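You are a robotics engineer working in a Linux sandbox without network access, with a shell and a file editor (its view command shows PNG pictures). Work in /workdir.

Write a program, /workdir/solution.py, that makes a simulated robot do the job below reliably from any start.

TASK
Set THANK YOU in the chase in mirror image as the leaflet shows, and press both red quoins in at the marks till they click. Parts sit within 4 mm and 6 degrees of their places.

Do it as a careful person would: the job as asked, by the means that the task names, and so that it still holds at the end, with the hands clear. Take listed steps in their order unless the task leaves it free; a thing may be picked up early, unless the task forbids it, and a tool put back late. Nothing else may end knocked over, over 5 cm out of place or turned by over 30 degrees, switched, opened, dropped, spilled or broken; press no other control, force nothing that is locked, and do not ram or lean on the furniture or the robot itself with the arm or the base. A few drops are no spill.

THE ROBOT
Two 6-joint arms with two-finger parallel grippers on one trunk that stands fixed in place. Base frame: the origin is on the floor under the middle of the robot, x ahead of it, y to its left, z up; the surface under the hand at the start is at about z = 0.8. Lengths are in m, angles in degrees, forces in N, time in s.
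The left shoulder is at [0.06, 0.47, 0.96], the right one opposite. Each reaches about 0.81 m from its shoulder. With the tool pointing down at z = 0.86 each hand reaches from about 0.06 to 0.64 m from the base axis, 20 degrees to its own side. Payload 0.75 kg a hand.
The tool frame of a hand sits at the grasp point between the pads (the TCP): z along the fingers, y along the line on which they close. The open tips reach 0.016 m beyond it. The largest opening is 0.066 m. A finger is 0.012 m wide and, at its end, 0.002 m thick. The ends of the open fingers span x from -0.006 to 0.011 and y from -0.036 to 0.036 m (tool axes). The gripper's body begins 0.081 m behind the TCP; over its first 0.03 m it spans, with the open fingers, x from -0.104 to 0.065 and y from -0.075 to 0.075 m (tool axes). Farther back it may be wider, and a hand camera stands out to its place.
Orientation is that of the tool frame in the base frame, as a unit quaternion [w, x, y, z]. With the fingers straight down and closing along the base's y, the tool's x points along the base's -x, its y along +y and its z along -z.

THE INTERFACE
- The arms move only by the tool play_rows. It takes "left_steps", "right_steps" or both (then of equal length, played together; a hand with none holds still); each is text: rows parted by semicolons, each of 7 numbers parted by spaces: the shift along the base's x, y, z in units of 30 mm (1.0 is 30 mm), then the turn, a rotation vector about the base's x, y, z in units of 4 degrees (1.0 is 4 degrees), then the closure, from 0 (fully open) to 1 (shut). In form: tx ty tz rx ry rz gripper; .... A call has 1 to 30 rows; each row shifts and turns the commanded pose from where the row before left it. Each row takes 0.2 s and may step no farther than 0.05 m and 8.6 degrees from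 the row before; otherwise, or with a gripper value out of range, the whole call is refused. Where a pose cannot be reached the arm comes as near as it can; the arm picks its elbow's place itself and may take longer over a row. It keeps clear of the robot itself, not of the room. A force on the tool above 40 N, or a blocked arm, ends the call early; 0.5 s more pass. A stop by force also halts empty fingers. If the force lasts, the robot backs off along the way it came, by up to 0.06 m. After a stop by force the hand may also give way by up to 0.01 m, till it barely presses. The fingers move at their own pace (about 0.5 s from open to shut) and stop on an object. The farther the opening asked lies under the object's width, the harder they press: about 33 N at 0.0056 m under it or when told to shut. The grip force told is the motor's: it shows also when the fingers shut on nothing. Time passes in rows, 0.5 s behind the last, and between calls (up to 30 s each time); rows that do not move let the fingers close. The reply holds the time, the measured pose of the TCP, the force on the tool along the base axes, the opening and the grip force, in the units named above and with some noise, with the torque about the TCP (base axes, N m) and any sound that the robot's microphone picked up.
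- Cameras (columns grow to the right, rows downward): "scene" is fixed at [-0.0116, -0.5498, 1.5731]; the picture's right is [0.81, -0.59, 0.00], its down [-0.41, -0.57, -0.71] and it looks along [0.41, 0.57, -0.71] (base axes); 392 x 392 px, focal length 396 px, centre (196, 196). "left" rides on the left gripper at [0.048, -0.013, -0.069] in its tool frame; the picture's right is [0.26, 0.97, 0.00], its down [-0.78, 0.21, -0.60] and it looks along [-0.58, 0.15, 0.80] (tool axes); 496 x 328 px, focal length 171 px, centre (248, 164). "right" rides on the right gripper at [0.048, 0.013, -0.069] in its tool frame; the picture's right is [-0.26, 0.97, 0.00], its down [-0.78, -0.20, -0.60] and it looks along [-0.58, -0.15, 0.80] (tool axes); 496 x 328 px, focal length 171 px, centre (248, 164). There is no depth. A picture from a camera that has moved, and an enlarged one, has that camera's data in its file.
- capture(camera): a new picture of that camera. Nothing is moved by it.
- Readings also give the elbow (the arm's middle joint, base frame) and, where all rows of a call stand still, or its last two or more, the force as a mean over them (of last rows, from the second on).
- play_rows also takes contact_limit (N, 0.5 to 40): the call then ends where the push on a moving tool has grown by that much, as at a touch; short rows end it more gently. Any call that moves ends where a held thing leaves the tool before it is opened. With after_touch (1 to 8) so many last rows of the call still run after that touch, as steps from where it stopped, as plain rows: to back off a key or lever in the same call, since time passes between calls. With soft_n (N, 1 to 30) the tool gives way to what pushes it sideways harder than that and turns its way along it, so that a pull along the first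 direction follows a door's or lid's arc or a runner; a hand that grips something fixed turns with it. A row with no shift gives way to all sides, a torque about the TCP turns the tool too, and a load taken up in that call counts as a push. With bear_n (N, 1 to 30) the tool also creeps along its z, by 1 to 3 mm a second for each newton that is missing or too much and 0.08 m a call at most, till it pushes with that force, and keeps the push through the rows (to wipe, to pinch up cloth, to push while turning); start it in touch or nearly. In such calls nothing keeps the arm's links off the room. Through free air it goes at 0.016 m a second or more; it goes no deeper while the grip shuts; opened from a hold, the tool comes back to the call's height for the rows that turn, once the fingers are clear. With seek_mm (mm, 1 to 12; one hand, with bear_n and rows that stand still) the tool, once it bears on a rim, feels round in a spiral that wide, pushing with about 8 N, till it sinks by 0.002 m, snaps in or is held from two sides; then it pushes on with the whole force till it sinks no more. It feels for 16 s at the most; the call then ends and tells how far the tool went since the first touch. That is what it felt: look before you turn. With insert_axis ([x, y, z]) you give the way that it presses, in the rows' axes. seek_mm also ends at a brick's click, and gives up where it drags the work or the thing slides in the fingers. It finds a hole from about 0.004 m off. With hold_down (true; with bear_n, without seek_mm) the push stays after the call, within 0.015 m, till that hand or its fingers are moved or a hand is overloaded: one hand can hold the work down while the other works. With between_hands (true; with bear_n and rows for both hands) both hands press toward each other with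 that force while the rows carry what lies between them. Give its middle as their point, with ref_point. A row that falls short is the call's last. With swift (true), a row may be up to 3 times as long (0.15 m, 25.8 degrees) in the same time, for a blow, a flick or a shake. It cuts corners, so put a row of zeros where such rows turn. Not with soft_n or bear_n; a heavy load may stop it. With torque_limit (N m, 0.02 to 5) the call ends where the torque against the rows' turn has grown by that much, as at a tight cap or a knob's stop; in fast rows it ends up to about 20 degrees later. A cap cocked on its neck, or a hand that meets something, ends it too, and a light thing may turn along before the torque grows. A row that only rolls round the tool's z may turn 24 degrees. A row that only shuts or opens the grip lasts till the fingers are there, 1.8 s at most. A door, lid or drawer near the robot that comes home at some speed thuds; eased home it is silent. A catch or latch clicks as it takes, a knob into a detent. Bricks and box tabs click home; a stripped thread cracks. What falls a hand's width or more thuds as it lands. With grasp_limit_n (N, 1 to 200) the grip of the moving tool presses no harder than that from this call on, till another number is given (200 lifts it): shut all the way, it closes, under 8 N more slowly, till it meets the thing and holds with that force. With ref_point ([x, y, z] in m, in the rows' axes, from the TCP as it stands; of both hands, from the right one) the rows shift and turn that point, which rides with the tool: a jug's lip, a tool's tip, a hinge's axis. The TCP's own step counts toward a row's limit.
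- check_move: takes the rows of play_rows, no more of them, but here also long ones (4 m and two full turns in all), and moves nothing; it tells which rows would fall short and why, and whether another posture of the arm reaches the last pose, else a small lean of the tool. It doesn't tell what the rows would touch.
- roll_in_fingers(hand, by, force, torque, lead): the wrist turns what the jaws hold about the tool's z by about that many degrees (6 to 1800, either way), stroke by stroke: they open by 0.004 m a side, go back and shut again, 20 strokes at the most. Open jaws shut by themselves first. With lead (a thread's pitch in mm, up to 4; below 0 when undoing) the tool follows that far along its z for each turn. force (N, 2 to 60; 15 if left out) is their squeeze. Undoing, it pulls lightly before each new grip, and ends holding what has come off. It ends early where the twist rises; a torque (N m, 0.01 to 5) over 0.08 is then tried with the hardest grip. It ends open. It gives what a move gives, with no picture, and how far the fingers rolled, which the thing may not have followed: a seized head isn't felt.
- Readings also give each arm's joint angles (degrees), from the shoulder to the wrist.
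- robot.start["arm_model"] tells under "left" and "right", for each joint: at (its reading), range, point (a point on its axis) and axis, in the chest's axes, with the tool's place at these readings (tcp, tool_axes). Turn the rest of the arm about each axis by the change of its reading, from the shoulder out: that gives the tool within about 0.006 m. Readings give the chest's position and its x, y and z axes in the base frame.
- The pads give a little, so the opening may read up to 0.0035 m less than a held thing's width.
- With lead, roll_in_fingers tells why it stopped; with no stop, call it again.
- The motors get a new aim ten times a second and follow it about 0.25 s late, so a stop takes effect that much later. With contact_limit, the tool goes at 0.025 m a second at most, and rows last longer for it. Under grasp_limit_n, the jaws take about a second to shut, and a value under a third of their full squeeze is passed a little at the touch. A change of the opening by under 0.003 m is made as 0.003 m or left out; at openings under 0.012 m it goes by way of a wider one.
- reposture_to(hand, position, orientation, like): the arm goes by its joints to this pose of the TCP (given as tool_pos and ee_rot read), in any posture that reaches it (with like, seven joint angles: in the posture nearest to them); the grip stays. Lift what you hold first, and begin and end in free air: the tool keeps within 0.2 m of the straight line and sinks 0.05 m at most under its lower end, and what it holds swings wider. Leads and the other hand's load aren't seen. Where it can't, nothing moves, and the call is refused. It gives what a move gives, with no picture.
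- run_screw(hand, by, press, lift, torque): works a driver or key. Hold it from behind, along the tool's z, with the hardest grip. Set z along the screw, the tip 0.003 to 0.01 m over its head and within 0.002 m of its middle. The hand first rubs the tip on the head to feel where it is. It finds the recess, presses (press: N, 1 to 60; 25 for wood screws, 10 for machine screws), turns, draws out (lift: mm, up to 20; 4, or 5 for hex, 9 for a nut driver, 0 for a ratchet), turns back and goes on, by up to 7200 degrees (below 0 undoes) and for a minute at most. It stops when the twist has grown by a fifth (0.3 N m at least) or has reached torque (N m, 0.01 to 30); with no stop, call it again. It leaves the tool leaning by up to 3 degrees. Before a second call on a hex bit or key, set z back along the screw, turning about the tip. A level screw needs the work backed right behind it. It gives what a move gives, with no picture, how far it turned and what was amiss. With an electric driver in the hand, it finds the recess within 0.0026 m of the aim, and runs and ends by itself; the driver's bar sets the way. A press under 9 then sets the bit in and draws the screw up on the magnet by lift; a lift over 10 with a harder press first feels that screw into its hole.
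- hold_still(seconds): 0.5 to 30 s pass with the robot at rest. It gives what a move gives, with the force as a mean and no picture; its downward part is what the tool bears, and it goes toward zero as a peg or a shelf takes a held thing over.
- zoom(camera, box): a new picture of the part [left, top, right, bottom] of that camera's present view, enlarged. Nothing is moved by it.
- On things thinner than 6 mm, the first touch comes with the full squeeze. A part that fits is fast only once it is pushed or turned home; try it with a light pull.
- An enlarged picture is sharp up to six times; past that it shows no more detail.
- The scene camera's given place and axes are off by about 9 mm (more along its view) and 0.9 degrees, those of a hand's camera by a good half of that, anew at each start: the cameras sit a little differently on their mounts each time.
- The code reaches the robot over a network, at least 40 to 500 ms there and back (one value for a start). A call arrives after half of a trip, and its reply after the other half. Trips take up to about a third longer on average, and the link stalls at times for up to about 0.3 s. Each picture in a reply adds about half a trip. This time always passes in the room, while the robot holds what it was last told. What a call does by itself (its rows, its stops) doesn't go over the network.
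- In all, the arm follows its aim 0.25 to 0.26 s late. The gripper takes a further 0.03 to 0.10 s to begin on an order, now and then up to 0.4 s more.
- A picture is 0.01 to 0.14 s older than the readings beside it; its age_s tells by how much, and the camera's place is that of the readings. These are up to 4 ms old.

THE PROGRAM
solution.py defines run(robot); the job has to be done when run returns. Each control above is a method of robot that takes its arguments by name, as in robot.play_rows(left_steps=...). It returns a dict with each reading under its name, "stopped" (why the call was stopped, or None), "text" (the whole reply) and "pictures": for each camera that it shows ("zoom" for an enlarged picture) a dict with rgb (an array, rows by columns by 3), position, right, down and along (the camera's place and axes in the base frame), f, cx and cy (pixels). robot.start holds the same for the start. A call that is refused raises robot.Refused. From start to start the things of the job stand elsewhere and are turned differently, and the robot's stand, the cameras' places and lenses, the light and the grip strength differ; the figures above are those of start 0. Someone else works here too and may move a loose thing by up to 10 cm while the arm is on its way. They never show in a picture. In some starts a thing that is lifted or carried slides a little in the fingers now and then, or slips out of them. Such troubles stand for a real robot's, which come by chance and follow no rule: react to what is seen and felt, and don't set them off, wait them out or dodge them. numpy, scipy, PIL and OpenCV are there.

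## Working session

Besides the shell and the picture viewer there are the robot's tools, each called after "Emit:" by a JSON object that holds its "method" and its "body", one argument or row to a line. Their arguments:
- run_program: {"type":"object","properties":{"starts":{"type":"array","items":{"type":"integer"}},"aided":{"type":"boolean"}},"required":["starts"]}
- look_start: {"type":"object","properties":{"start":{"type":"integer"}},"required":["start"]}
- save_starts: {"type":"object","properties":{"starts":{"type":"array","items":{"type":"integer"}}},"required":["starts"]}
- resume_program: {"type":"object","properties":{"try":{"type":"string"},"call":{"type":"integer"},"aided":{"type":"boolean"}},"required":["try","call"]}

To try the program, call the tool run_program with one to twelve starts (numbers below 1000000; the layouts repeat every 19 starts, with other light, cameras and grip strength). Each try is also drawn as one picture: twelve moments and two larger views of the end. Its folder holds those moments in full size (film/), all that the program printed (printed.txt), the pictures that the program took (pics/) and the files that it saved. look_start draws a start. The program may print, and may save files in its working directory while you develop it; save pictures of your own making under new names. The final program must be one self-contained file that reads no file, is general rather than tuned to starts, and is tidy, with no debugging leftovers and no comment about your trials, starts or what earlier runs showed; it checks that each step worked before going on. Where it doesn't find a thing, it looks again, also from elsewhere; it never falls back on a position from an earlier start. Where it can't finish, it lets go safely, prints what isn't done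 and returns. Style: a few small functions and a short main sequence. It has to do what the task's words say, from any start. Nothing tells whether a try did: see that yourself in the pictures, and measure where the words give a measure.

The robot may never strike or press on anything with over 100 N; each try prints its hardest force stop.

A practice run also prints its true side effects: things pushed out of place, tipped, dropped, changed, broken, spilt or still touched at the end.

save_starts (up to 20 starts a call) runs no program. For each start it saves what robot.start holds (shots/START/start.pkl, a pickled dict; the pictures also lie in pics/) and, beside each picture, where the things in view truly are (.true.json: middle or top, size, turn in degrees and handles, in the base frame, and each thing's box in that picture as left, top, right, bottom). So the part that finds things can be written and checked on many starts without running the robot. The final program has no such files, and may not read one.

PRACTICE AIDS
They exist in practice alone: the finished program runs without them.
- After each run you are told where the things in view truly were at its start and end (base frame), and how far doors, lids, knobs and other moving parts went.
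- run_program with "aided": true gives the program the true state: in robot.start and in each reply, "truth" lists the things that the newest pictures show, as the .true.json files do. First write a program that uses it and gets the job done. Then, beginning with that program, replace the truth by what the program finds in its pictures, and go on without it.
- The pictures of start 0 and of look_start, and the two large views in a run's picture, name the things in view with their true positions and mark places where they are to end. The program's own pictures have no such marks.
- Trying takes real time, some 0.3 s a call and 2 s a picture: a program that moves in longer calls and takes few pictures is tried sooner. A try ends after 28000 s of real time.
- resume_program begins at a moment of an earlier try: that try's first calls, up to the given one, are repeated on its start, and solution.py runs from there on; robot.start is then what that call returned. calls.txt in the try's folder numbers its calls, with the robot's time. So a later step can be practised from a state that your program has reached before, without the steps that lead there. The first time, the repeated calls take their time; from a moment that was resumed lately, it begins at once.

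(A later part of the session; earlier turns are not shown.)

```bash
cd /workdir && cat src/grasp.py
```

```text
from survey import *  #DEVIMPORT


# ---------------------------------------------------------------- planning how to hold a part

PAD = shift(3.5 * MM, 0, 14 * MM)  # the spot of the pads that is brought to a part's middle
LIMIT = 12  # the highest price of a plan
PLAY, GIVE = 5 * MM, 1.5 * MM  # how far the fingers open to let go; how far the pads give
BACKS = [shift(z=-depth) for depth in (0, 0.025, 0.05, 0.075)]  # a hand's way to or from a part in the air
Grips = collections.namedtuple("Grips", "poses widths prices")  # tool poses in a part's axes
Plan = collections.namedtuple("Plan", "price grip step", defaults=(np.inf, 0, None))


@functools.cache
def all_grips(kind):
    """Every way in which the fingers can hold a part of this kind."""
    shape, rows = SHAPES[kind], []
    offsets = [(0, 0), (-5 * MM, 0.7), (5 * MM, 0.7)]  # from the middle, with their prices
    if shape.stick:
        offsets = [(x, 300 * x * x) for x in np.linspace(-1, 1, 7) * (shape.size[0] / 2 - 16 * MM)]
    boxes = [shape.boxes[0] + [(0, 0, 0), (0, 0, 2.5 * MM)]] if kind == "border" else shape.boxes  # with its diamonds
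    for (lo, hi), R in itertools.product(boxes, (QUARTERS[:, None] @ turn("y", np.arange(12) * 7.5 * DEG)).reshape(-1, 4, 4)):
        width = abs(R[:3, 1]) @ (hi - lo)
        if width < 55 * MM and (abs(R[0, 2]) < 0.8 if shape.stick else abs(R[2, 1]) < 0.5):
            rows += [(shift(*(lo + hi) / 2 + (x, 0, 0)) @ R @ shift(z=-shallow * 4.5 * MM) @ inv(PAD), width, 0.6 * shallow + price)
                     for x, price in offsets for shallow in (0, 1) if x == 0 or abs(R[0, 1]) < 0.5]
    poses, widths, prices = map(np.array, zip(*rows))
    snug = clearance(shift(z=1) @ poses, hand_points(widths + 6 * MM), [Thing(kind, shift(z=1))]) > 2 * MM
    return Grips(poses[snug], widths[snug], prices[snug])


def affordable(grips):
    return Grips(*(column[grips.prices < LIMIT] for column in grips))


def effort(arm, *stages):
    """The price of tool poses that lean, have the camera low, lie near the limits of the arm or are like its setbacks."""
    price = np.full(stages[0].shape[:-2], np.inf)
    ok = stages[0][..., 2, 2] < -0.5
    strain = np.max([arm.strain(poses[ok]) for poses in stages], 0)
    price[ok] = np.where(strain < 1, strain ** 2, np.inf) + 2 * (1 + stages[0][ok][:, 2, 2]) + 3 * stages[0][ok][:, 2, 0].clip(None, 0) ** 2
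    for pose in arm.setbacks:
        price[ok] += 0.7 * np.exp(-(((stages[0][ok] - pose) / (0.5, 0.5, 0.5, 0.07)) ** 2).sum((1, 2)))
    return price


def vetted(prices, risks, slack=0):
    """Adds the risks to all prices that might come within slack of the lowest; the others become infinite."""
    order, result = np.argsort(prices, None)[:(prices < LIMIT).sum()][:6000], np.full(prices.shape, np.inf)
    for batch in np.array_split(order, len(order) // 200 + 1):
        if len(batch) and prices.flat[batch[0]] < result.min() + slack:
            index = np.unravel_index(batch, prices.shape)
            result[index] = prices[index] + risks(*index)
    return result


def least(prices):
    return np.unravel_index(prices.argmin(), prices.shape)


def picks(room, arm, part, grips=None, slack=3):
    """The grips that can take the part, priced, and for each one what take needs."""
    grips = grips or all_grips(part.kind)
    rolls, extras = np.array([0, 10, -10, 20, -20]) * DEG, np.array([22, 15, 9]) * MM
    poses = part.pose @ grips.poses[:, None] @ PAD @ turn("x", rolls) @ inv(PAD)
    prices = grips.prices[:, None] + effort(arm, poses, lifted(poses, 0.02), poses @ shift(z=-0.03))
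    prices += (3 + 100 * grips.widths[:, None]) * abs(rolls)
    openings, things = np.minimum(grips.widths[:, None] + extras, OPEN), room.things(part) + [part]
    prices = vetted(prices[..., None] + (0, 0.2, 0.6), lambda g, r, o: risk(poses[g, r], hand_points(openings[g, o]), things), slack)
    best = [(g, *least(prices[g])) for g in np.flatnonzero(prices.min((1, 2)) < LIMIT)]
    takes = [(grips.poses[g], grips.widths[g], poses[g, r], openings[g, o]) for g, r, o in best]
    return affordable(grips._replace(prices=prices.min((1, 2)))), takes


def stations(room, arm, part, base):
    """Free places on the mats for the part at the base pose: the 50 with the most room that suit the arm best."""
    count, shape = 8000, part.shape
    mats = np.array([mat.pose for mat in room.mats])[RNG.integers(len(room.mats), size=count)]
    places = twist(RNG.uniform(-1, 1, (count, 6)) * (0.1, 0.16, 0, 0, 0, np.pi))
    places = lifted(mats @ places, MAT - TABLE)[(abs(apply(places @ base, shape.hull)[..., :2]) < (0.093, 0.15)).all((1, 2))]
    inward = arm.shoulder - places[:, :3, 3]
    suited = ((places @ base)[:, :3, 2] * inward).sum(1) > 0.6 * norm(inward, axis=1)  # a lying part shows its top to the arm
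    suited |= base[2, 2] > 0.5
    space = gaps(places @ base, shape.edges[::3, 0], [thing for thing in room.things(part) if thing.kind != "mat"])[:-1].min(0)
    order = np.argsort(abs(norm(inward, axis=1) - 0.45) * RNG.random(len(places)) - 10 * space)
    return places[order[(suited & (space > 0.012))[order]][:50]]


def rest_plans(room, arm, part, grips, side):
    """Ways to set the part down on a mat so that it comes to rest turned by side, with that pose; the cheapest first."""
    shape = part.shape
    base, size = seated(shape, side @ shift(*-shape.middle), 0), abs(side[:3, :3]) @ shape.size
    places, shares = stations(room, arm, part, base), np.array([0, 0.25, 0.45, 0.6, 0.72, -0.25, -0.45, -0.6, -0.72])
    tips = np.minimum(np.arctan2(size[1::-1], size[2]), 60 * DEG) * (size[1::-1] < 0.04)
    leans = seated(shape, np.r_[turn("x", shares * tips[0]), turn("y", shares * tips[1])] @ base, 0)
    keep = np.argsort(grips.prices)[:150]
    poses = (places[:, None] @ leans)[:, :, None] @ grips.poses[keep]
    prices = effort(arm, poses, lifted(poses, 0.03)) + grips.prices[keep] + 2.5 * np.tile(shares, 2)[:, None] ** 2
    prices = vetted(prices, lambda s, k, g: risk(poses[s, k, g], hand_points(grips.widths[keep[g]] + 3 * PLAY), room.things(part)), 1)
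    for s in sorted(np.flatnonzero((prices < LIMIT).any((1, 2))), key=lambda s: prices[s].min()):
        (k, g), rest = least(prices[s]), places[s] @ base
        yield Plan(prices[s, k, g], keep[g], functools.partial(set_down, room, arm, places[s] @ leans[k], rest)), rest


def pass_plan(room, arm, part, grips, takes):
    """The best way to pass the part to the other hand, which is to hold it by one of the takes."""
    taker = room.other(arm)
    apart = inv(grips.poses)[:, None] @ takes.poses
    hand = [Thing("hand", shift(z=1))]
    prices = grips.prices[:, None] + takes.prices + np.where(norm((inv(PAD) @ apart @ PAD)[..., :3, 3], axis=-1) > 0.04, 0, np.inf)
    prices = vetted(prices, lambda g, t: sum(
        risk(shift(z=1) @ apart[g, t] @ back, hand_points(takes.widths[t] + 0.03), hand)
        + risk(shift(z=1) @ inv(apart[g, t]) @ back, hand_points(grips.widths[g] + 0.03), hand) for back in BACKS), 1)
    edge = room.mats[0].middle[0] - 0.08  # what falls nearer than this might miss the table
    air = frame(Rotation.random(5000, RNG).as_matrix(), RNG.uniform((max(edge - 0.12, 0.26), -0.08, 0.94), (edge + 0.08, 0.08, 1.0), (5000, 3)))
    best = Plan()
    for g, t in zip(*np.unravel_index(np.argsort(prices, None)[:min(40, (prices < LIMIT).sum())], prices.shape)):
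        mine, theirs = air @ grips.poses[g], air @ takes.poses[t]
        strain = np.max([arm.strain(mine), arm.strain(mine @ shift(z=-0.06)),
                         taker.strain(theirs), taker.strain(theirs @ shift(z=-0.08))], 0)
        crossing = (mine[:, 1, 2] - theirs[:, 1, 2]) * np.sign(arm.shoulder[1])
        total = prices[g, t] + np.where((strain < 1) & (crossing < -0.5), strain ** 2, np.inf) + np.maximum(mine, theirs)[:, 2, 2] + 0.7
        total += 10 * (edge - air[:, 0, 3]).clip(0)
        total += 2 * sum(np.exp(-(((poses - pose) / (0.5, 0.5, 0.5, 0.1)) ** 2).sum((1, 2)))
                         for hand, poses in [(arm, mine), (taker, theirs)] for pose in hand.setbacks)
        total = vetted(total, lambda i: sum(risk(lifted(poses[i], -0.02), hand_points(OPEN), room.things(part))
                                            for poses in (mine, theirs)))
        if total.min() < best.price:
            best = Plan(total.min(), g, functools.partial(hand_over, room, arm, air[total.argmin()], takes.poses[t], takes.widths[t]))
    return best


# ---------------------------------------------------------------- handling a part

Hold = collections.namedtuple("Hold", "part grip width first slop")  # first: the grip as it was taken; slop: how unsure that is


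def go(arm, *poses, **how):
    if not arm.move(*poses, **how):
        raise Trouble(f"the {arm.name} arm was stopped")


@functools.cache
def backed(shape):
    """A piece of type with as many points on its back as on its face."""
    shape, half = copy.copy(shape), shape.size * (0.5, 0.5, 0) / MM
    shape.face(-half, half, (0, 0, -1), "wood", 3)
    return shape


def misreading(room, views, part, pose):
    """Where the views show the face of a part at the pose to lie otherwise, or to be another block's: whose it is and how it lies."""
    if part.kind not in [*GLYPHS, "border"]:
        return None
    middle = shift(z=BODY * MM / 2)
    turns = middle @ np.array([np.eye(4), turn("y", np.pi), turn("z", np.pi), turn("x", np.pi)]) @ inv(middle)
    others = [other for other in room.loose if other.kind != part.kind and other.kind in likes(part.kind)]
    guesses = [(other, refine(views, other.shape, pose @ move, MM * other.shape.lever)[0]) for other in [part] + others for move in turns]
    merits = [merit(views, backed(other.shape), guess[None], 0.7 * MM)[0] for other, guess in guesses]
    note("glyph", part.kind, merits[0], np.round(np.array(merits[1:4]) - merits[0]), max(merits[4:] + [-99]) - merits[0], "MISREAD" * int(max(merits) > merits[0] + 10 * len(views)))  #DEV
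    return guesses[np.argmax(merits)] if max(merits) > merits[0] + 10 * len(views) else None


def correct(part, other, pose):
    part.kind, other.kind, part.pose = other.kind, part.kind, pose


def spot(room, arm, part, mishaps=()):
    """Takes a close look at a loose part; tells whether it was about where it was thought to be."""
    up = abs(part.pose[2, :3]) > 0.7
    level = abs(part.pose[2, :3]).max() > 0.9999
    sigma = np.r_[np.where(up, 1.5, 2.5) * MM, np.minimum(np.where(level & ~up, 0.7, 3) * DEG, 3 * MM * part.shape.lever[3:])]
    view = arm.look(WIDE)
    pose, seen, jumped = track([view], part, room.things(part, room.clutter), sigma, mishaps)
    confused = jumped and any(overlap(Thing(part.kind, pose), other) for other in room.loose if other is not part)
    if confused or seen < (0.42 if jumped else 0.28):
        room.lose(part)
        raise Trouble(f"the {part.kind} part is not where it was")
    part.pose = pose
    reading = misreading(room, [view], part, pose)
    if reading:
        correct(part, *reading)
    return not (reading or jumped)


def holding(arm):
    return -2.5 * MM < arm.width + GIVE - arm.held.width < 3 * MM


def feel(arm, views, others=()):
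    """Measures how the part sits in the fingers; a second view is one from the side, which tells more."""
    part, _, _, first, slop = arm.held
    if not holding(arm):
        raise Trouble(f"the {part.kind} part is not in the fingers")
    part.pose, across = arm.pose @ inv(first), abs(first[:3, 1]) > 0.7
    free = 3 if len(views) > 1 else slop
    sigma = np.r_[np.where(across, 0.3 * slop, free) * MM, np.where(across, 1.25 * free, 0.5 * slop) * DEG]
    swings = first @ PAD @ turn("y", np.array([-30, -15, 15, 30]) * DEG) @ inv(first @ PAD)
    part.pose, _, jumped = track(views, part, others, sigma, swings)
    grip = inv(part.pose) @ arm.pose
    arm.held = arm.held._replace(grip=grip, first=grip if jumped or len(views) > 1 else first, slop=2 if jumped else slop)


def clasp(arm, part, grip, width, slop):
    """Shuts the fingers on the part, which then lies flat between them; tells whether it does."""
    opening = arm.opening
    arm.grip(0)
    off = untwist(inv(grip @ PAD) @ inv(part.pose) @ arm.pose @ PAD)
    note("clasp", part.kind, (arm.width + GIVE) / MM, (off / np.repeat([MM, DEG], 3)).round(1))  #DEV
    grip = grip @ PAD @ twist(off * (1, 0, 1, 0.3, 1, 0)) @ inv(PAD)
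    arm.held = Hold(part, grip, width, grip, slop)
    if not holding(arm):
        let_go(arm, opening - arm.width)
    return bool(arm.held)


def take(room, arm, part, grip, width, pose, opening):
    """Picks a part up, unless a close look shows it to lie otherwise than planned."""
    offset, arm.opening = inv(part.pose) @ pose, opening
    room.travel(arm, pose @ shift(z=-0.045))
    if spot(room, arm, part):
        go(arm, part.pose @ offset @ shift(z=-0.012), part.pose @ offset, pace=0.012)
        if not clasp(arm, part, grip, width, 1):
            room.lose(part)
            raise Trouble(f"the fingers missed the {part.kind} part")
        go(arm, lifted(arm.pose, 0.015), arm.raised(arm.pose, arm.pose[2, 3] + 0.05), pace=0.02, touch=True)
        feel(arm, [arm.look(WIDE)])


def let_go(arm, play, away=None):
    """Opens the fingers by play and draws them away, by default along themselves."""
    away = -0.045 * arm.pose[:3, 2] if away is None else away
    arm.grip(arm.width + GIVE + play)
    arm.held = None
    arm.move(frame(p=0.45 * away) @ arm.pose, frame(p=away) @ arm.pose, pace=0.012)


def topplings(shape, angles):
    """The moves in which an upright part tips over one of its long lower edges."""
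    return [shift(y=way * shape.size[1] / 2) @ turn("x", -way * angle * DEG) @ shift(y=-way * shape.size[1] / 2)
            for way in (-1, 1) for angle in angles]


def set_down(room, arm, pose, rest):
    """Lets the held part go at the pose, from which it settles into rest."""
    part = arm.held.part
    room.detours += 1
    room.travel(arm, lifted(pose @ arm.held.grip, 0.03))
    feel(arm, [arm.look(WIDE)])
    go(arm, lifted(pose @ arm.held.grip, 0.006), lifted(pose @ arm.held.grip, -2 * MM), pace=0.01, touch=True)
    let_go(arm, 3 * PLAY)
    part.pose = rest
    spot(room, arm, part, topplings(part.shape, [90]))
    bed(room, part)


def present_grip(arm):
    return Grips(arm.held.grip[None], np.array([arm.held.width]), np.zeros(1))


def put_aside(room, arm):
    """Sets the held part down on a mat, upright if that can be done."""
    for side in QUARTERS[np.argsort(-QUARTERS[:, 2, 2], kind="stable")]:
        for plan, _ in rest_plans(room, arm, arm.held.part, present_grip(arm), side):
            return plan.step()


def hand_over(room, arm, pose, grip, width):
    """Holds the part at the pose and lets the other hand take it by that grip."""
    taker, part = room.other(arm), arm.held.part
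    room.detours += 1
    room.travel(arm, pose @ arm.held.grip)
    feel(arm, [arm.look(WIDE)])
    taker.opening = width + 0.03
    room.travel(taker, part.pose @ grip @ shift(z=-0.07), alone=False)
    go(taker, part.pose @ grip @ shift(z=-0.03))
    part.pose = track([taker.look(WIDE)], part, [Thing("hand", arm.pose)], np.r_[[3 * MM] * 3, [1.2 * DEG] * 3])[0]
    go(taker, part.pose @ grip @ shift(z=-0.01), part.pose @ grip, pace=0.012)
    if not clasp(taker, part, grip, width, 1.5):
        raise Trouble(f"the other hand missed the {part.kind} part")
    let_go(arm, 0.03, -0.06 * arm.pose[:3, 2])


def prods(tips):
    """Random poses of a shut hand that points at each of the tips and reaches down to its height."""
    bearings, leans, rolls = RNG.random((3, len(tips))) * [[2 * np.pi], [40 * DEG], [2 * np.pi]]
    poses = frame(p=tips) @ turn("z", bearings) @ turn("y", np.pi + leans) @ turn("z", rolls) @ frame(p=-TIP)
    poses[:, 2, 3] += tips[:, 2] - apply(poses, finger_points(0))[..., 2].min(1)
    return poses


def pick_price(room, part, pose):
    """The price of the best grip on the part, were it at that pose."""
    pose, part.pose = part.pose, pose
    price = min(picks(room, arm, part, slack=0)[0].prices.min(initial=LIMIT) for arm in room.arms)
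    part.pose = pose
    return price


def nudge_plans(room, part):
    """Ways to push a part clear of what hems it in, never outward past the mats' edges."""
    others, points, centre = room.things(part), hand_points(0), np.mean([mat.middle for mat in room.mats], 0)
    axes = [axis * (1, 1, 0) / norm(axis[:2]) for axis in part.pose[:3, :3].T if abs(axis[2]) < 0.7]
    for axis, length in itertools.product(axes, (-0.05, -0.025, 0.025, 0.05)):
        way, path = np.sign(length) * axis, frame(p=np.outer(np.linspace(0, length, 6), axis)) @ part.pose
        gap = clearance(lifted(path, 2 * MM), part.shape.edges[:, 0], others)
        before, after = abs(middles(part.shape, path[[0, -1]]) - centre)
        if gap.min() > min(gap[0], 0) - 2 * MM and (after < np.maximum(before + 5 * MM, (0.085, 0.42, 1))).all():
            rear = ((apply(part.pose, part.shape.hull) - part.middle) @ way).min()
            starts = prods(part.middle + (rear - 0.013) * way + RNG.uniform(-3 * MM, 3 * MM, (3000, 3)))
            ends = frame(p=(abs(length) + 0.009) * way) @ starts
            prices = np.array([effort(arm, starts, ends, lifted(starts, 0.04)) for arm in room.arms]) + 2 * abs(starts[:, :3, 2] @ way)
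            prices = vetted(prices, lambda a, i: risk(starts[i], points, others + [part]) + risk(ends[i], points, others))
            a, i = least(prices)
            step = functools.partial(nudge, room, room.arms[a], part, starts[i], ends[i])
            yield Plan(prices[a, i] + pick_price(room, part, path[-1]), 0, step)


def nudge(room, arm, part, start, end):
    """Pushes a part with the shut fingers; it has to be found anew afterward."""
    before, arm.opening = part.middle, 0
    room.detours += 1
    room.travel(arm, lifted(start, 0.04))
    if spot(room, arm, part):
        back = 0.8 * end + 0.2 * start
        path = np.array([lifted(start, 0.01), start, end, back, lifted(back, 0.04)])
        go(arm, *frame(p=part.middle - before) @ path, pace=0.007, touch=True)
        room.lose(part)
        note("nudged", part.kind, (end - start)[:3, 3])  #DEV
```

```bash
cd /workdir && cat src/room.py src/survey.py
```

```text
from arm import *  #DEVIMPORT


# ---------------------------------------------------------------- keeping clear

class Trouble(Exception):
    """A step did not work out, but may be tried again."""


class Failure(Exception):
    """The job can't be finished."""


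def grid(lo, hi, step):
    """Points on the surface of a box."""
    points = np.array(list(itertools.product(*[np.linspace(a, b, int((b - a) / step) + 2) for a, b in zip(lo, hi)])))
    return points[((points == lo) | (points == hi)).any(1)]


HAND_BOXES = np.array([[(-100, -23, -122), (-25, 23, -88)], [(22, -23, -82), (62, 23, -60)],
                       [(-16, -74, -84), (22, 74, -62)], [(-30, -28, -215), (28, 28, -84)]]) * MM
FINGER_BOXES = np.array([[(-7, -20, 0), (12, 20, 16)], [(-13, -27, -14), (15, 27, 0)], [(-22, -42, -62), (27, 42, -14)]]) * MM
HAND_POINTS = np.concatenate([grid(lo - 3 * MM, hi + 3 * MM, 0.035) for lo, hi in HAND_BOXES])
FINGER_POINTS = np.array([(x, y, z) for z in (16, 13, 10, 7, 4, 1, -3, -8, -14, -24, -39, -55)
                          for a, b, thick in [[np.interp(-z, -np.array(FINGER)[:, 0], column) for column in np.array(FINGER).T[1:]]]
                          for x in np.linspace(a, b, 3) for y in (0.1 * (16 - z), thick)]) * MM
SPINE = np.outer((0, 0.1, 0.2), (0, 0, -1))
MARGINS = collections.defaultdict(lambda: 5, table=2.5, mat=2.5, chase=3, clutter=10, leaflet=10, hand=12)  # mm
SHAPES["hand"] = Shape(99)
SHAPES["hand"].boxes = [*HAND_BOXES, *FINGER_BOXES]


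def finger_points(opening):
    finger = FINGER_POINTS + np.multiply.outer(opening, [(0, 0.5, 0)])
    return np.concatenate([finger, finger * (1, -1, 1)], -2)


def hand_points(opening):
    return np.concatenate([finger_points(opening), np.broadcast_to(HAND_POINTS, np.shape(opening) + HAND_POINTS.shape)], -2)


def gaps(poses, points, things):
    """How far the points, carried at each pose, stay from each thing and from the table (at most 30 mm)."""
    world = apply(poses, points)
    result, columns = np.full((len(things) + 1, len(poses)), 0.03), world.reshape(-1, 3).T.copy()
    result[-1] = np.minimum(world[..., 2].min(1) - TABLE, 0.03)
    for row, thing in zip(result, things):
        outline = apply(thing.pose, thing.shape.hull)
        near = np.flatnonzero(columns[2] < outline[:, 2].max() + 0.03)
        for column, ends in zip(columns[:2], outline.T):
            near = near[abs(column[near] - (ends.max() + ends.min()) / 2) < np.ptp(ends) / 2 + 0.03]
        np.minimum.at(row, near // world.shape[1], distances(apply(inv(thing.pose), columns[:, near].T), thing.shape.boxes))
    return result


def clearance(poses, points, things):
    return gaps(poses, points, things).min(0)


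def risk(poses, points, things):
    """The price of coming nearer to things than their margins."""
    margins = np.array([[MARGINS[thing.kind]] for thing in things] + [[MARGINS["table"]]]) * MM
    return 3 * ((1 - gaps(poses, points, things) / margins).clip(0) ** 2).sum(0)


def sight(cameras, points, distance):
    """How well each hand camera sees each point, from each of six sides."""
    x, y, z = np.moveaxis(apply(inv(cameras), points), -1, 0)
    inside = ramp(abs(x), 0.9 * z, 0.75 * z) * ramp(y, -0.95 * z, -0.8 * z) * ramp(y, 0.05 * z, -0.08 * z) * (z > 0)
    rays = cameras[:, None, :3, 3] - points
    spans = norm(rays, axis=-1)
    sides = turn("z", np.arange(6) * np.pi / 3)[:, :3, :3] @ (0.8, 0, 0.6)
    return (inside * np.minimum(distance / spans, 1) ** 3)[..., None] * (rays / spans[..., None] @ sides.T).clip(0) ** 3


def spread(lo, hi, height, step=0.04):
    """A level grid of points between two corners."""
    return np.array(list(itertools.product(*[np.linspace(a, b, int((b - a) / step) + 2) for a, b in zip(lo, hi)], [height])))


def lifted(poses, height):
    return shift(z=height) @ poses


class Room:
    """The two arms and what is known of the things round them."""

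    def __init__(self, robot):
        self.arms = [Arm(robot, name) for name in SHOULDERS]
        self.chase = self.leaflet = self.clutter = None
        self.astray, self.unchecked = False, None  # whether the chase has to be sought; the arm that is to look at the part set last
        self.detours, self.drawn = 0, False  # how often the present part has been set down or passed on; whether the chase was drawn near
        self.mats, self.loose, self.placed, self.lost, self.busy = [], [], [], [], set(self.arms)

    def things(self, *but):
        but += tuple(arm.held.part for arm in self.arms if arm.held)
        return [t for t in [self.chase, self.leaflet, self.clutter] + self.mats + self.loose + self.placed if t and t not in but]

    def other(self, arm):
        return self.arms[arm is self.arms[0]]

    def move_chase(self, pose):
        for part in self.placed:
            part.pose = pose @ inv(self.chase.pose) @ part.pose
        self.chase.pose = pose

    def lose(self, part):
        self.loose, self.placed = ([thing for thing in things if thing is not part] for things in (self.loose, self.placed))
        self.lost.append(part)

    def moving_points(self, arm):
        points = hand_points(arm.opening if not arm.held else arm.width)
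        return points if not arm.held else np.r_[points, apply(inv(arm.held.grip), arm.held.part.shape.edges[::4, 0])]

    def rest_pose(self, arm):
        return shift(0.27, 0.9 * arm.shoulder[1], 1.02) @ turn("y", np.pi)

    def travel(self, arm, goal, alone=True):
        """Goes to the goal by the lowest clear way; if it is to be alone, the other arm makes room first."""
        other = self.other(arm)
        if alone and other in self.busy:
            self.travel(other, self.rest_pose(other), alone=False)
            self.busy.remove(other)
        self.busy.add(arm)
        ways = [[goal]] + [[arm.raised(arm.pose, z), arm.raised(goal, z), goal] for z in (0.89, 0.93, 1.0)]
        ways.append([arm.raised(arm.pose, 0.96), self.rest_pose(arm), arm.raised(goal, 0.96), goal])
        things, shortfalls = self.things() + [Thing("hand", other.pose)], []
        for way in ways:
            q = np.array([arm.q] + [arm.joints(pose) for pose in way]) + arm.errors[:6]
            path = forward(np.concatenate([np.linspace(a, b, 24) for a, b in zip(q, q[1:])]), arm.shoulder)
            gap = clearance(path, self.moving_points(arm), things)
            shortfalls.append(max(min(gap[0], gap[-1], 0.025) - gap.min() - 2 * MM, 0))
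        note("travel", arm.name, np.array(shortfalls) / MM)  #DEV
        if not arm.move(*ways[np.argmin(shortfalls)]):
            raise Trouble(f"the {arm.name} arm was stopped on its way")

    def face(self, arm, points, views=(), distance=0.2, roll=None, beside=None):
        """Brings the camera to where it sees the most of the points that the views don't show well yet;
        with the other hand's pose as beside, it keeps off that hand and looks along the line on which it closes."""
        count, slopes = 6000, (0, 0.7) if beside is None else (0.5, 1)
        aims = points[RNG.integers(len(points), size=(count, 2))].mean(1)
        cameras = (frame(p=aims) @ turn("z", RNG.uniform(0, 2 * np.pi, count)) @ turn("y", np.pi - RNG.uniform(*slopes, count))
                   @ frame(p=RNG.uniform(1, 1.5, (count, 1)) * (0, 0, -distance))
                   @ turn("z", RNG.uniform(0, 2 * np.pi, count)) @ turn("x", -0.35))
        poses = cameras @ inv(arm.mount)
        easy = arm.strain(poses) < 0.9
        cameras, poses = cameras[easy], poses[easy]
        before = 0.15 + sum((sight(view.camera[None], points, distance) for view in views), np.zeros((1, 1, 1)))
        gain = (np.log1p(sight(cameras, points, distance) / before) / before.mean(2, keepdims=True)).mean((1, 2))
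        q = arm.joints(poses)
        gain *= np.exp(-0.05 * norm(q - arm.q, axis=1) - 0.1 * arm.strain(poses) - (0 if roll is None else (q[:, 5] - roll) ** 2))
        if beside is not None:
            rays, (mine, theirs) = cameras[:, :3, 3] - points.mean(0), (apply(hand, SPINE) for hand in (poses, beside))
            gain *= (rays @ beside[:3, 1] / norm(rays, axis=1)) ** 4
            gain *= norm(mine[:, :, None] - theirs, axis=-1).min((1, 2)) > 0.21
            gain *= (mine - theirs)[:, -1, 1] * np.sign(arm.shoulder[1]) > 0.15
        best = poses[np.argsort(-gain)[:min(300, np.count_nonzero(gain))]]
        best = best[clearance(best, self.moving_points(arm), self.things()) > 0.028] if len(best) else best
        note("face", arm.name, len(best), beside is not None) if beside is not None or not len(best) else 0  #DEV
        if len(best):
            self.travel(arm, best[0], alone=beside is None)
        elif beside is None:
            raise Trouble("there is no pose to look from")
from calib import *  #DEVIMPORT


# ---------------------------------------------------------------- looking over the table

STOCK = {"left": [*"THANKYOU", "heart", "heart", "quoin", "quoin"],
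         "right": ["side"] * 2 + ["border"] * 2 + ["spacer"] * 3 + ["blue"]}


def zone(room, arm):
    """The corners of the stretch of table where this arm's parts lie."""
    near, far = ((-0.17, 0.09), (0.19, 0.56)) if arm.name == "left" else ((-0.19, -0.55), (0.16, -0.08))
    return room.chase.pose[:2, 3] + near, room.chase.pose[:2, 3] + far


def look_round(room, arm, points, views, count, distance=0.22):
    """Adds so many looks at the points, each from a new side, to the views."""
    for _ in range(count):
        room.face(arm, points, views, distance)
        views.append(arm.look())


def find_leaning(views, shape, pose):
    """The pose of a thing that leans back as the leaflet does, some centimetres off the given one."""
    count = 20000
    foot = frame(p=pose[:3, 3] + RNG.normal(size=(count, 3)) * (0.04, 0.04, 0))
    poses = foot @ turn("z", RNG.normal(-np.pi / 2, 0.08, count)) @ turn("x", 62 * DEG)
    poses = climb(views, shape, poses, [5], 1, 2)
    pose = polish(views, shape, poses[0][np.argsort(-poses[1])[:10]], 3 * MM)
    return flat(pose, pose[2, 3]) @ turn("x", 62 * DEG)


def find_flat(views, shape, pose, off=0.03, turned=0.06):
    """The pose of a thing that lies flat on the table, about so far off and so much turned from the given one."""
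    poses = pose @ twist(RNG.normal(size=(int(4e5 * off), 6)) * (off, off, 0, 0, 0, turned))
    poses, merits = climb(views, shape, poses, [5], 1, 3)
    poses, merits = climb(views, shape, poses[np.argsort(-merits)[:20]], (4, 3, 2, 1.4), every=2, free=np.array([1, 1, 0.3, 0, 0, 1]))
    pose = refine(views, shape, poses[merits.argmax()], np.array([10, 10, 2, 5, 5, 50]) * MM, (4, 3, 2))[0]
    note("flat", pose[:3, 3], support(views, shape, pose))  #DEV
    return flat(pose)


def locate(room, arm, views, kind, guess, find):
    """Finds a mat or the leaflet round the guess, with more looks till the pictures bear it out."""
    shape = SHAPES[kind]
    for _ in range(3):
        pose = find(views, shape, guess)
        note("located", kind, support(views, shape, pose, 2 * MM))  #DEV
        if support(views, shape, pose, 2 * MM)[0] > 0.33:
            return Thing(kind, pose)
        look_round(room, arm, apply(guess, shape.edges[::4, 0]), views, 3)
    raise Trouble(f"the {kind} was not found")


def doubtful(views, part):
    rivals = [merit for kind, (merit, _) in part.readings.items() if kind != part.kind]
    return part.readings[part.kind][0] - max(rivals + [0]) < 25 or support(views, part.shape, part.pose)[0] < 0.38


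def missing(wanted, parts):
    return list((collections.Counter(wanted) - collections.Counter(part.kind for part in parts)).elements())


def bed(room, part):
    """Lays a part that seems to lie nearly flat exactly on the mat, the chase or the table."""
    pose = levelled(part.shape, part.pose[None])[0]
    raised = any(distances(apply(inv(thing.pose), part.middle[None]) * (1, 1, 0), thing.shape.boxes) < MM
                 for thing in room.mats + [room.chase])
    pose = seated(part.shape, pose, MAT if raised else TABLE)
    rises = (apply(part.pose, part.shape.hull) - apply(pose, part.shape.hull))[:, 2]
    if np.ptp(rises) < 3.5 * MM and abs(rises.mean()) < 4 * MM:
        part.pose = pose


def gather(room, arm, wanted, lo, hi, views, level=LOW):
    """Finds the wanted parts between lo and hi, with more looks for the missing and the doubtful ones."""
    known, parts = [thing for thing in room.things() if thing.kind not in ("mat", "clutter")], []
    for again in range(4):
        if missing(wanted, parts):
            look_round(room, arm, spread(lo, hi, 0.82), views, 3 * (again > 0))
            parts = assign(parts + find_parts(views, missing(wanted, parts), lo, hi, known + parts, level), wanted)
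        unsure = [part for part in parts if doubtful(views, part)] * (again < 2)
        note("gather", "missing", missing(wanted, parts), "unsure", [part.kind for part in unsure])  #DEV
        for part in unsure:
            look_round(room, arm, apply(part.pose, part.shape.hull), views, 2, 0.14)
        parts = assign([reread(views, likes(part.kind), part.shape, part.pose) if part in unsure else part for part in parts], wanted)
    for part in parts:
        bed(room, part)
    room.loose += parts
    return parts


def search(room, part):
    """Looks for a lost part round the place where it was last seen, on top of the form, and farther off."""
    last, form = part.middle[:2], room.chase.pose[:2, 3]
    for place, radius, level in [(last, 0.12, LOW), (form, 0.11, HIGH), (last, 0.2, LOW), (last, 0.32, LOW)]:
        arm = min(room.arms, key=lambda arm: norm(arm.shoulder[:2] - place))
        lo, hi, views = np.maximum(place - radius, (0.15, -0.7)), np.minimum(place + radius, (0.72, 0.7)), []
        look_round(room, arm, spread(lo, hi, 0.82), views, 5, 0.2)
        if gather(room, arm, [part.kind], lo, hi, views, level):
            return room.lost.remove(part)
    raise Failure(f"a {part.kind} part is lost")


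def filled_chase(room):
    """The shape of the chase without what the parts in it hide, and with the colours of their tops."""
    shape = copy.copy(room.chase.shape)
    if room.placed:
        shape.edges = shape.edges[abs(shape.edges[:, 0, :2]).max(1) > 0.085]
    for part in room.placed:
        top = np.flatnonzero(part.shape.skin[:, 1, 2] > 0.5)[::5]
        places = apply(inv(room.chase.pose) @ part.pose, part.shape.skin[top, 0])
        shape.skin = np.r_[shape.skin, np.stack([places, part.shape.skin[top, 1]], 1)]
        shape.colour = np.r_[shape.colour, np.where(part.shape.colour[top] < 3, COLOURS.index("type"), part.shape.colour[top])]
    return shape


def follow_chase(room, arm):
    """Finds the chase anew, since it may have been moved."""
    views, place, shape = [], room.chase.pose[:2, 3], filled_chase(room)
    for off in (0.05, 0.07, 0.09, 0.12):
        look_round(room, arm, spread(place - 2.5 * off, place + 2.5 * off, TABLE), views, 3, 0.26)
        pose = find_flat(views, shape, flat(room.chase.pose), off, 5 * off)
        if support(views, shape, pose)[0] > 0.36:
            room.astray = False
            return room.move_chase(pose)
    raise Failure("the chase is lost")


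def survey(room):
    """Finds the mats, the leaflet and all loose parts."""
    room.mats, room.loose, room.lost = [], [], []
    for arm in room.arms[::-1]:
        (lo, hi), views = zone(room, arm), []
        look_round(room, arm, spread(lo, hi, 0.82), views, 8 if arm.name == "left" else 6)
        middle = shift(*room.chase.pose[:2, 3] + (0.01, 0.3 * np.sign(arm.shoulder[1])), TABLE)
        room.mats.append(locate(room, arm, views, "mat", middle, find_flat))
        if arm.name == "right":
            room.leaflet = locate(room, arm, views, "leaflet", room.leaflet.pose, find_leaning)
        else:  # the things behind the left mat are kept clear of as a whole
            room.clutter = Thing("clutter", shift(*room.mats[-1].pose[:3, 3] + (0.248, -0.14, 0)))
        found = gather(room, arm, STOCK[arm.name], lo, hi, views)
        room.lost += [Thing(kind, middle) for kind in missing(STOCK[arm.name], found)]
```

```bash
cd /workdir && cat dev/inject.py dev/res.py dev/devlog.py dev/t_nu.py; cat st.sh nt.sh; ls; ./nt.sh 39 297 600 760 | head -120
```

```text
_travel=Room.travel;_R=np.random.default_rng(int(time.time()*1000)%99991);_DROPS=[0]
def _inj(self,arm,goal,alone=True):
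    if arm.held and alone and norm(goal[:2,3]-self.chase.pose[:2,3])<0.14 and goal[2,3]<0.93 and _R.random()<0.17 and _DROPS[0]<3:
        way=(arm.pose-goal)[:3,3]*(1,1,0);way/=norm(way)+1e-9;_DROPS[0]+=1
        _travel(self,arm,frame(p=way*_R.uniform(0,.09)+(0,0,_R.uniform(.005,.04)))@goal)
        arm.grip(min(arm.width+0.02,OPEN));note('TROUBLE the INJECT',arm.held.part.kind,(inv(self.chase.pose)@arm.pose)[:3,3].round(2));raise Trouble('the drop')
    _travel(self,arm,goal,alone)
Room.travel=_inj
# res.py run start idx n : build a solution that resumes at the snapshot at/before idx and sets n parts
from ld import *
import base64,zlib
L=load(int(sys.argv[1]),int(sys.argv[2]),lazy=True);i=int(sys.argv[3])
while L[i]['tag']!='state': i-=1
open('/workdir/tmp/res_main.py','w').write(open('/workdir/src/main.py').read().split('def run(')[0]+'STATE=%r\n'%base64.b64encode(zlib.compress(L[i]['S'])).decode()+f'''
def run(robot):
    room=restore(Counted(robot),STATE)
    pics=[robot.capture(camera=h)['pictures'][h] for h in SHOULDERS]
    r=robot.hold_still(seconds=.5)
    record('start',start={{k:v for k,v in r.items() if k!='pictures'}},pics=pics)
    {sys.argv[5] if len(sys.argv)>5 else 'pass'}
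    try:
        for _ in range({sys.argv[4]}):
            snapshot(room)
            if len(room.placed)<20: set_next(room)
        overview(room,room.arms[0],apply(room.chase.pose,room.chase.shape.hull),1)
    except Exception as e: note(traceback.format_exc());print('error',e)
    persist(room,retire)
    print(len(room.placed),round(time.time()-_T0))
''')
os.system('cd /workdir;./mk.sh tmp/res_main.py');print('call',pickle.loads(L[i]['S'])['call'])
import pickle,time,traceback,base64,zlib
np.set_printoptions(precision=4,suppress=True,linewidth=200)
_T0=time.time();_LOG=None;_TXT=None;_N=[0];_CALLS=[0];_PART=[0]
def record(tag,**kw):
    global _LOG
    if _LOG is None or _LOG.tell()>3e7: _LOG=open('log%s.pkl'%(_PART[0] or ''),'wb');_PART[0]+=1
    def pack(v):
        if isinstance(v,dict) and 'rgb' in v and not isinstance(v['rgb'],bytes): return dict(v,rgb=cv2.imencode('.png',np.asarray(v['rgb'],'u1'))[1].tobytes())
        if isinstance(v,(list,tuple)): return [pack(a) for a in v]
        return v
    pickle.dump(dict(tag=tag,t=time.time()-_T0,call=_CALLS[0],**{k:pack(v) for k,v in kw.items()}),_LOG);_LOG.flush();_N[0]+=1
def note(*a):
    global _TXT
    if _TXT is None: _TXT=open('notes.txt','w')
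    f=lambda v:'%.3f'%v if isinstance(v,(float,np.floating)) else '('+' '.join(f(x) for x in v)+')' if isinstance(v,(tuple,list)) else str(v)
    _TXT.write('%5.0f #%d '%(time.time()-_T0,_N[0])+' '.join(f(v) for v in a)+'\n');_TXT.flush()
class Counted:
    def __init__(s,robot): s._r=robot
    def __getattr__(s,n):
        v=getattr(s._r,n)
        if n in('start','Refused'): return v
        def f(**k): _CALLS[0]+=1;return v(**k)
        return f
def snapshot(room):
    T=lambda t:t and {k:v for k,v in vars(t).items() if k!='readings'}
    S=dict(call=_CALLS[0],arms=[{k:v for k,v in vars(a).items() if k not in('robot','reply','held')} for a in room.arms],busy=[a.name for a in room.busy],
           room={k:[T(t) for t in v] if isinstance(v,list) else T(v) for k,v in vars(room).items() if k in 'chase leaflet clutter mats loose placed lost'.split()})
    record('state',S=pickle.dumps(S));note('state at call',_CALLS[0])
def restore(robot,text):
    S=pickle.loads(zlib.decompress(base64.b64decode(text)));room=Room.__new__(Room);room.arms=[];room.astray=False;room.unchecked=None;room.detours=0;room.drawn=False;_CALLS[0]=S['call']
    def T(d):
        if d: t=Thing(d['kind'],d['pose']);vars(t).update(d);return t
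    for d in S['arms']: a=Arm.__new__(Arm);vars(a).update(d,robot=robot,held=None);room.arms.append(a)
    vars(room).update({k:[T(t) for t in v] if isinstance(v,list) else T(v) for k,v in S['room'].items()},busy={a for a in room.arms if a.name in S['busy']})
    return room
def heard(r):
    odd=[l for l in r['text'].split('\n') if l and (not l.startswith(('right','chest','left','time','stops so far')) or 'out of reach' in l) and 'picture' not in l and l!='taken' and 'of its own' not in l]
    if odd: note('HEARD',odd)
from ld import *
for run,st,i in [(35,249,205),(34,240,553),(34,235,605)]:
    room=state(load(run,st,lazy=True),i);room.drawn=False
    for a in room.arms: a.held=None;a.setbacks=[]
    for p in room.loose:
        if p.kind==ORDER[len(room.placed)]:
            t=time.time();print(st,p.kind,p.middle,pick_price(room,p,p.pose),[(round(float(pl.price),1),pl.step.args[1].name,str((pl.step.args[4]-pl.step.args[3])[:2,3]*1e3)) for pl in nudge_plans(room,p)],round(time.time()-t))
#!/bin/bash
# st.sh run : troubles of every start of a run
for d in runs/$(printf %03d $1)_start*; do s=${d##*start}; echo "== $s ($((s%19))) $(tail -n 2 $d/printed.txt | cut -c1-150 | tr '\n' ' ')"; N=9999 W=${W:-90} ./nt.sh $1 $s 0 99999 "${2:-TROUBLE|HEARD.*stopped|Traceback|face [a-z]+ 0}|=====" | sed 's/HEARD (stopped in row [0-9]* //; s/the force on the tool passed its limit/LIMIT/; s/ (the readings.*//; s/TROUBLE the//; s/ part / /' | awk '/=====/{h=$3" "$4":";next}{if(h)printf "\n%s",h;h="";printf " %s;",$0}END{print ""}' | cut -c1-${C:-600}; done
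#!/bin/bash
# nt.sh run start from to [regex] : notes between two record numbers
awk -v a=$3 -v b=$4 '{n=substr($2,2)+0} n>=a&&n<=b' runs/$(printf %03d $1)_start$2/notes.txt | grep -E "${5:-.}" | grep -v travel | sed -E 's/^ *[0-9]+ //; s/ +/ /g; s/\[ /[/g' | cut -c1-${W:-120} | head -${N:-60}
dev
final.sh
mk.sh
mont.py
nt.sh
pics
runs
shots
show.py
solution.py
src
src_v1
src_v2
src_v3
src_v4
src_v5
st.sh
start0
tmp
#600 track chase [-0.2 -0.9 -0.4 -0. -0. 0. ] 0.564 gain [1.] 
#601 track spacer [-0.7 -3.4 -0.5 0.1 0. -1.9] 0.660 gain [5. -31. -35. -21. -37. -16. -54. -85. -34. -48. -71.] 
#602 placed spacer [-0.7 -3.4 -0.5 0.1 0. -1.9] 0.660 
#603 state at call 394
#603 ===== border 16
#603 plan border right insert (1.173)
#606 track border [-1.3 -0.8 0.8 0.7 0.1 -0.3] 0.661 gain [3.] 
#607 glyph border 102.277 [-59. 0. -57.] -201.277 
#608 clasp border 13.100 [1.7 -1.1 6. 0. 0.5 -0. ]
#611 track border [0.2 -0.1 -0.4 0.3 0.5 -0.1] 0.617 gain [1. -55. -22. -39. -65.] 
#612 plan border right insert (0.742)
#613 face left 300 True
#617 track chase [0.3 0.9 0.6 0.4 -0.1 0. ] 0.631 gain [3.] 
#618 track chase [1.8 2.2 -0.4 0. 0.1 -0.2] 0.560 gain [0.] 
#619 track border [0.8 -0.3 0.6 -0.1 0.4 0. ] 0.480 gain [2. -59. -3. -3. -76.] 
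#620 glyph border 39.640 [-59. -0. -59.] -138.640 
#624 track chase [0.3 -0.4 -0.3 0.1 -0.1 -0. ] 0.702 gain [1.] 
#625 track chase [1.6 1.6 -0.4 -0.1 -0. -0.2] 0.526 gain [1.] 
#626 track border [-0.3 0.5 -0.2 -0.5 0.7 0.1] 0.520 gain [2. -49. -8. -16. -66.] 
#627 inserted border (0 0.017 15) rise -0.594 1.514 [0.2 -2. 3.1 -1.2 0.7 0.2]
#631 track chase [-0.2 0. 0.1 0.1 0. -0.1] 0.693 gain [5.] 
#632 track chase [1. 1.9 -0.4 -0.1 0. -0.2] 0.522 gain [1.] 
#633 track border [0.3 -0.1 -0.2 0. -0.3 -0.1] 0.524 gain [-1. -61. -15. -5. -17.] 
#634 slid 1.164 1.508 3.279
#640 track chase [-0.7 1.5 -0.1 0.1 0.1 0.2] 0.662 gain [1.] 
#644 track chase [-0.1 -0. -0.1 -0.1 -0. 0. ] 0.624 gain [-0.] 
#645 track border [-0.9 -3.1 0.6 0.6 0.1 -1.5] 0.555 gain [5. -66. -143. -72. -149. -42. -185. -162. -58. -177. -140.] 
#646 placed border [-0.9 -3.1 0.6 0.6 0.1 -1.5] 0.555 
#646 glyph border 167.820 [-105. -0. -105.] -266.820 
#647 state at call 420
#647 ===== blue 17
#647 plan blue right insert (0.415)
#650 track blue [-1. 0.9 -0.2 0.2 0. 0.2] 0.669 gain [1.] 
#652 clasp blue 13.100 [-1.1 0.4 1.1 -0.2 -0.3 0.1]
#655 track blue [0.1 0.2 -0.2 0.1 0.2 -0. ] 0.658 gain [3. -16. -10. -12. -20.] 
#656 plan blue right insert (0.254)
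#657 TROUBLE the INJECT blue [0.03 -0.08 0.08]
#657 TROUBLE the drop
#663 flat [0.5484 0.0111 0.8014] (0.661 0.553 274.428)
#674 gather missing () unsure ()
#674 gather missing () unsure ()
#674 gather missing () unsure ()
#674 gather missing () unsure ()
#677 track blue [0.6 -0.3 -0.7 0.1 -0. -0. ] 0.646 gain [-1.] 
#679 nudged blue [-0.0017 -0.059 0. ]
#689 gather missing (blue) unsure ()
#695 gather missing (blue) unsure ()
#701 gather missing (blue) unsure ()
#707 gather missing (blue) unsure ()
#717 gather missing () unsure ()
#717 gather missing () unsure ()
#717 gather missing () unsure ()
#717 gather missing () unsure ()
#717 plan blue right insert (2.094 2.046)
#721 track blue [-14.5 -8.7 -5.4 10.6 3.7 -0.9] 0.608 gain [30.] JUMP1
#722 plan blue right insert (4.893 3.125)
#725 track blue [2.4 1.6 0.9 -1. -0.3 -0.6] 0.392 gain [11.] 
#727 clasp blue 1.500 [-0.7 -0.3 -2.7 20.3 -0.2 -0.2]
#728 TROUBLE the fingers missed the blue part
#738 gather missing (blue) unsure ()
```

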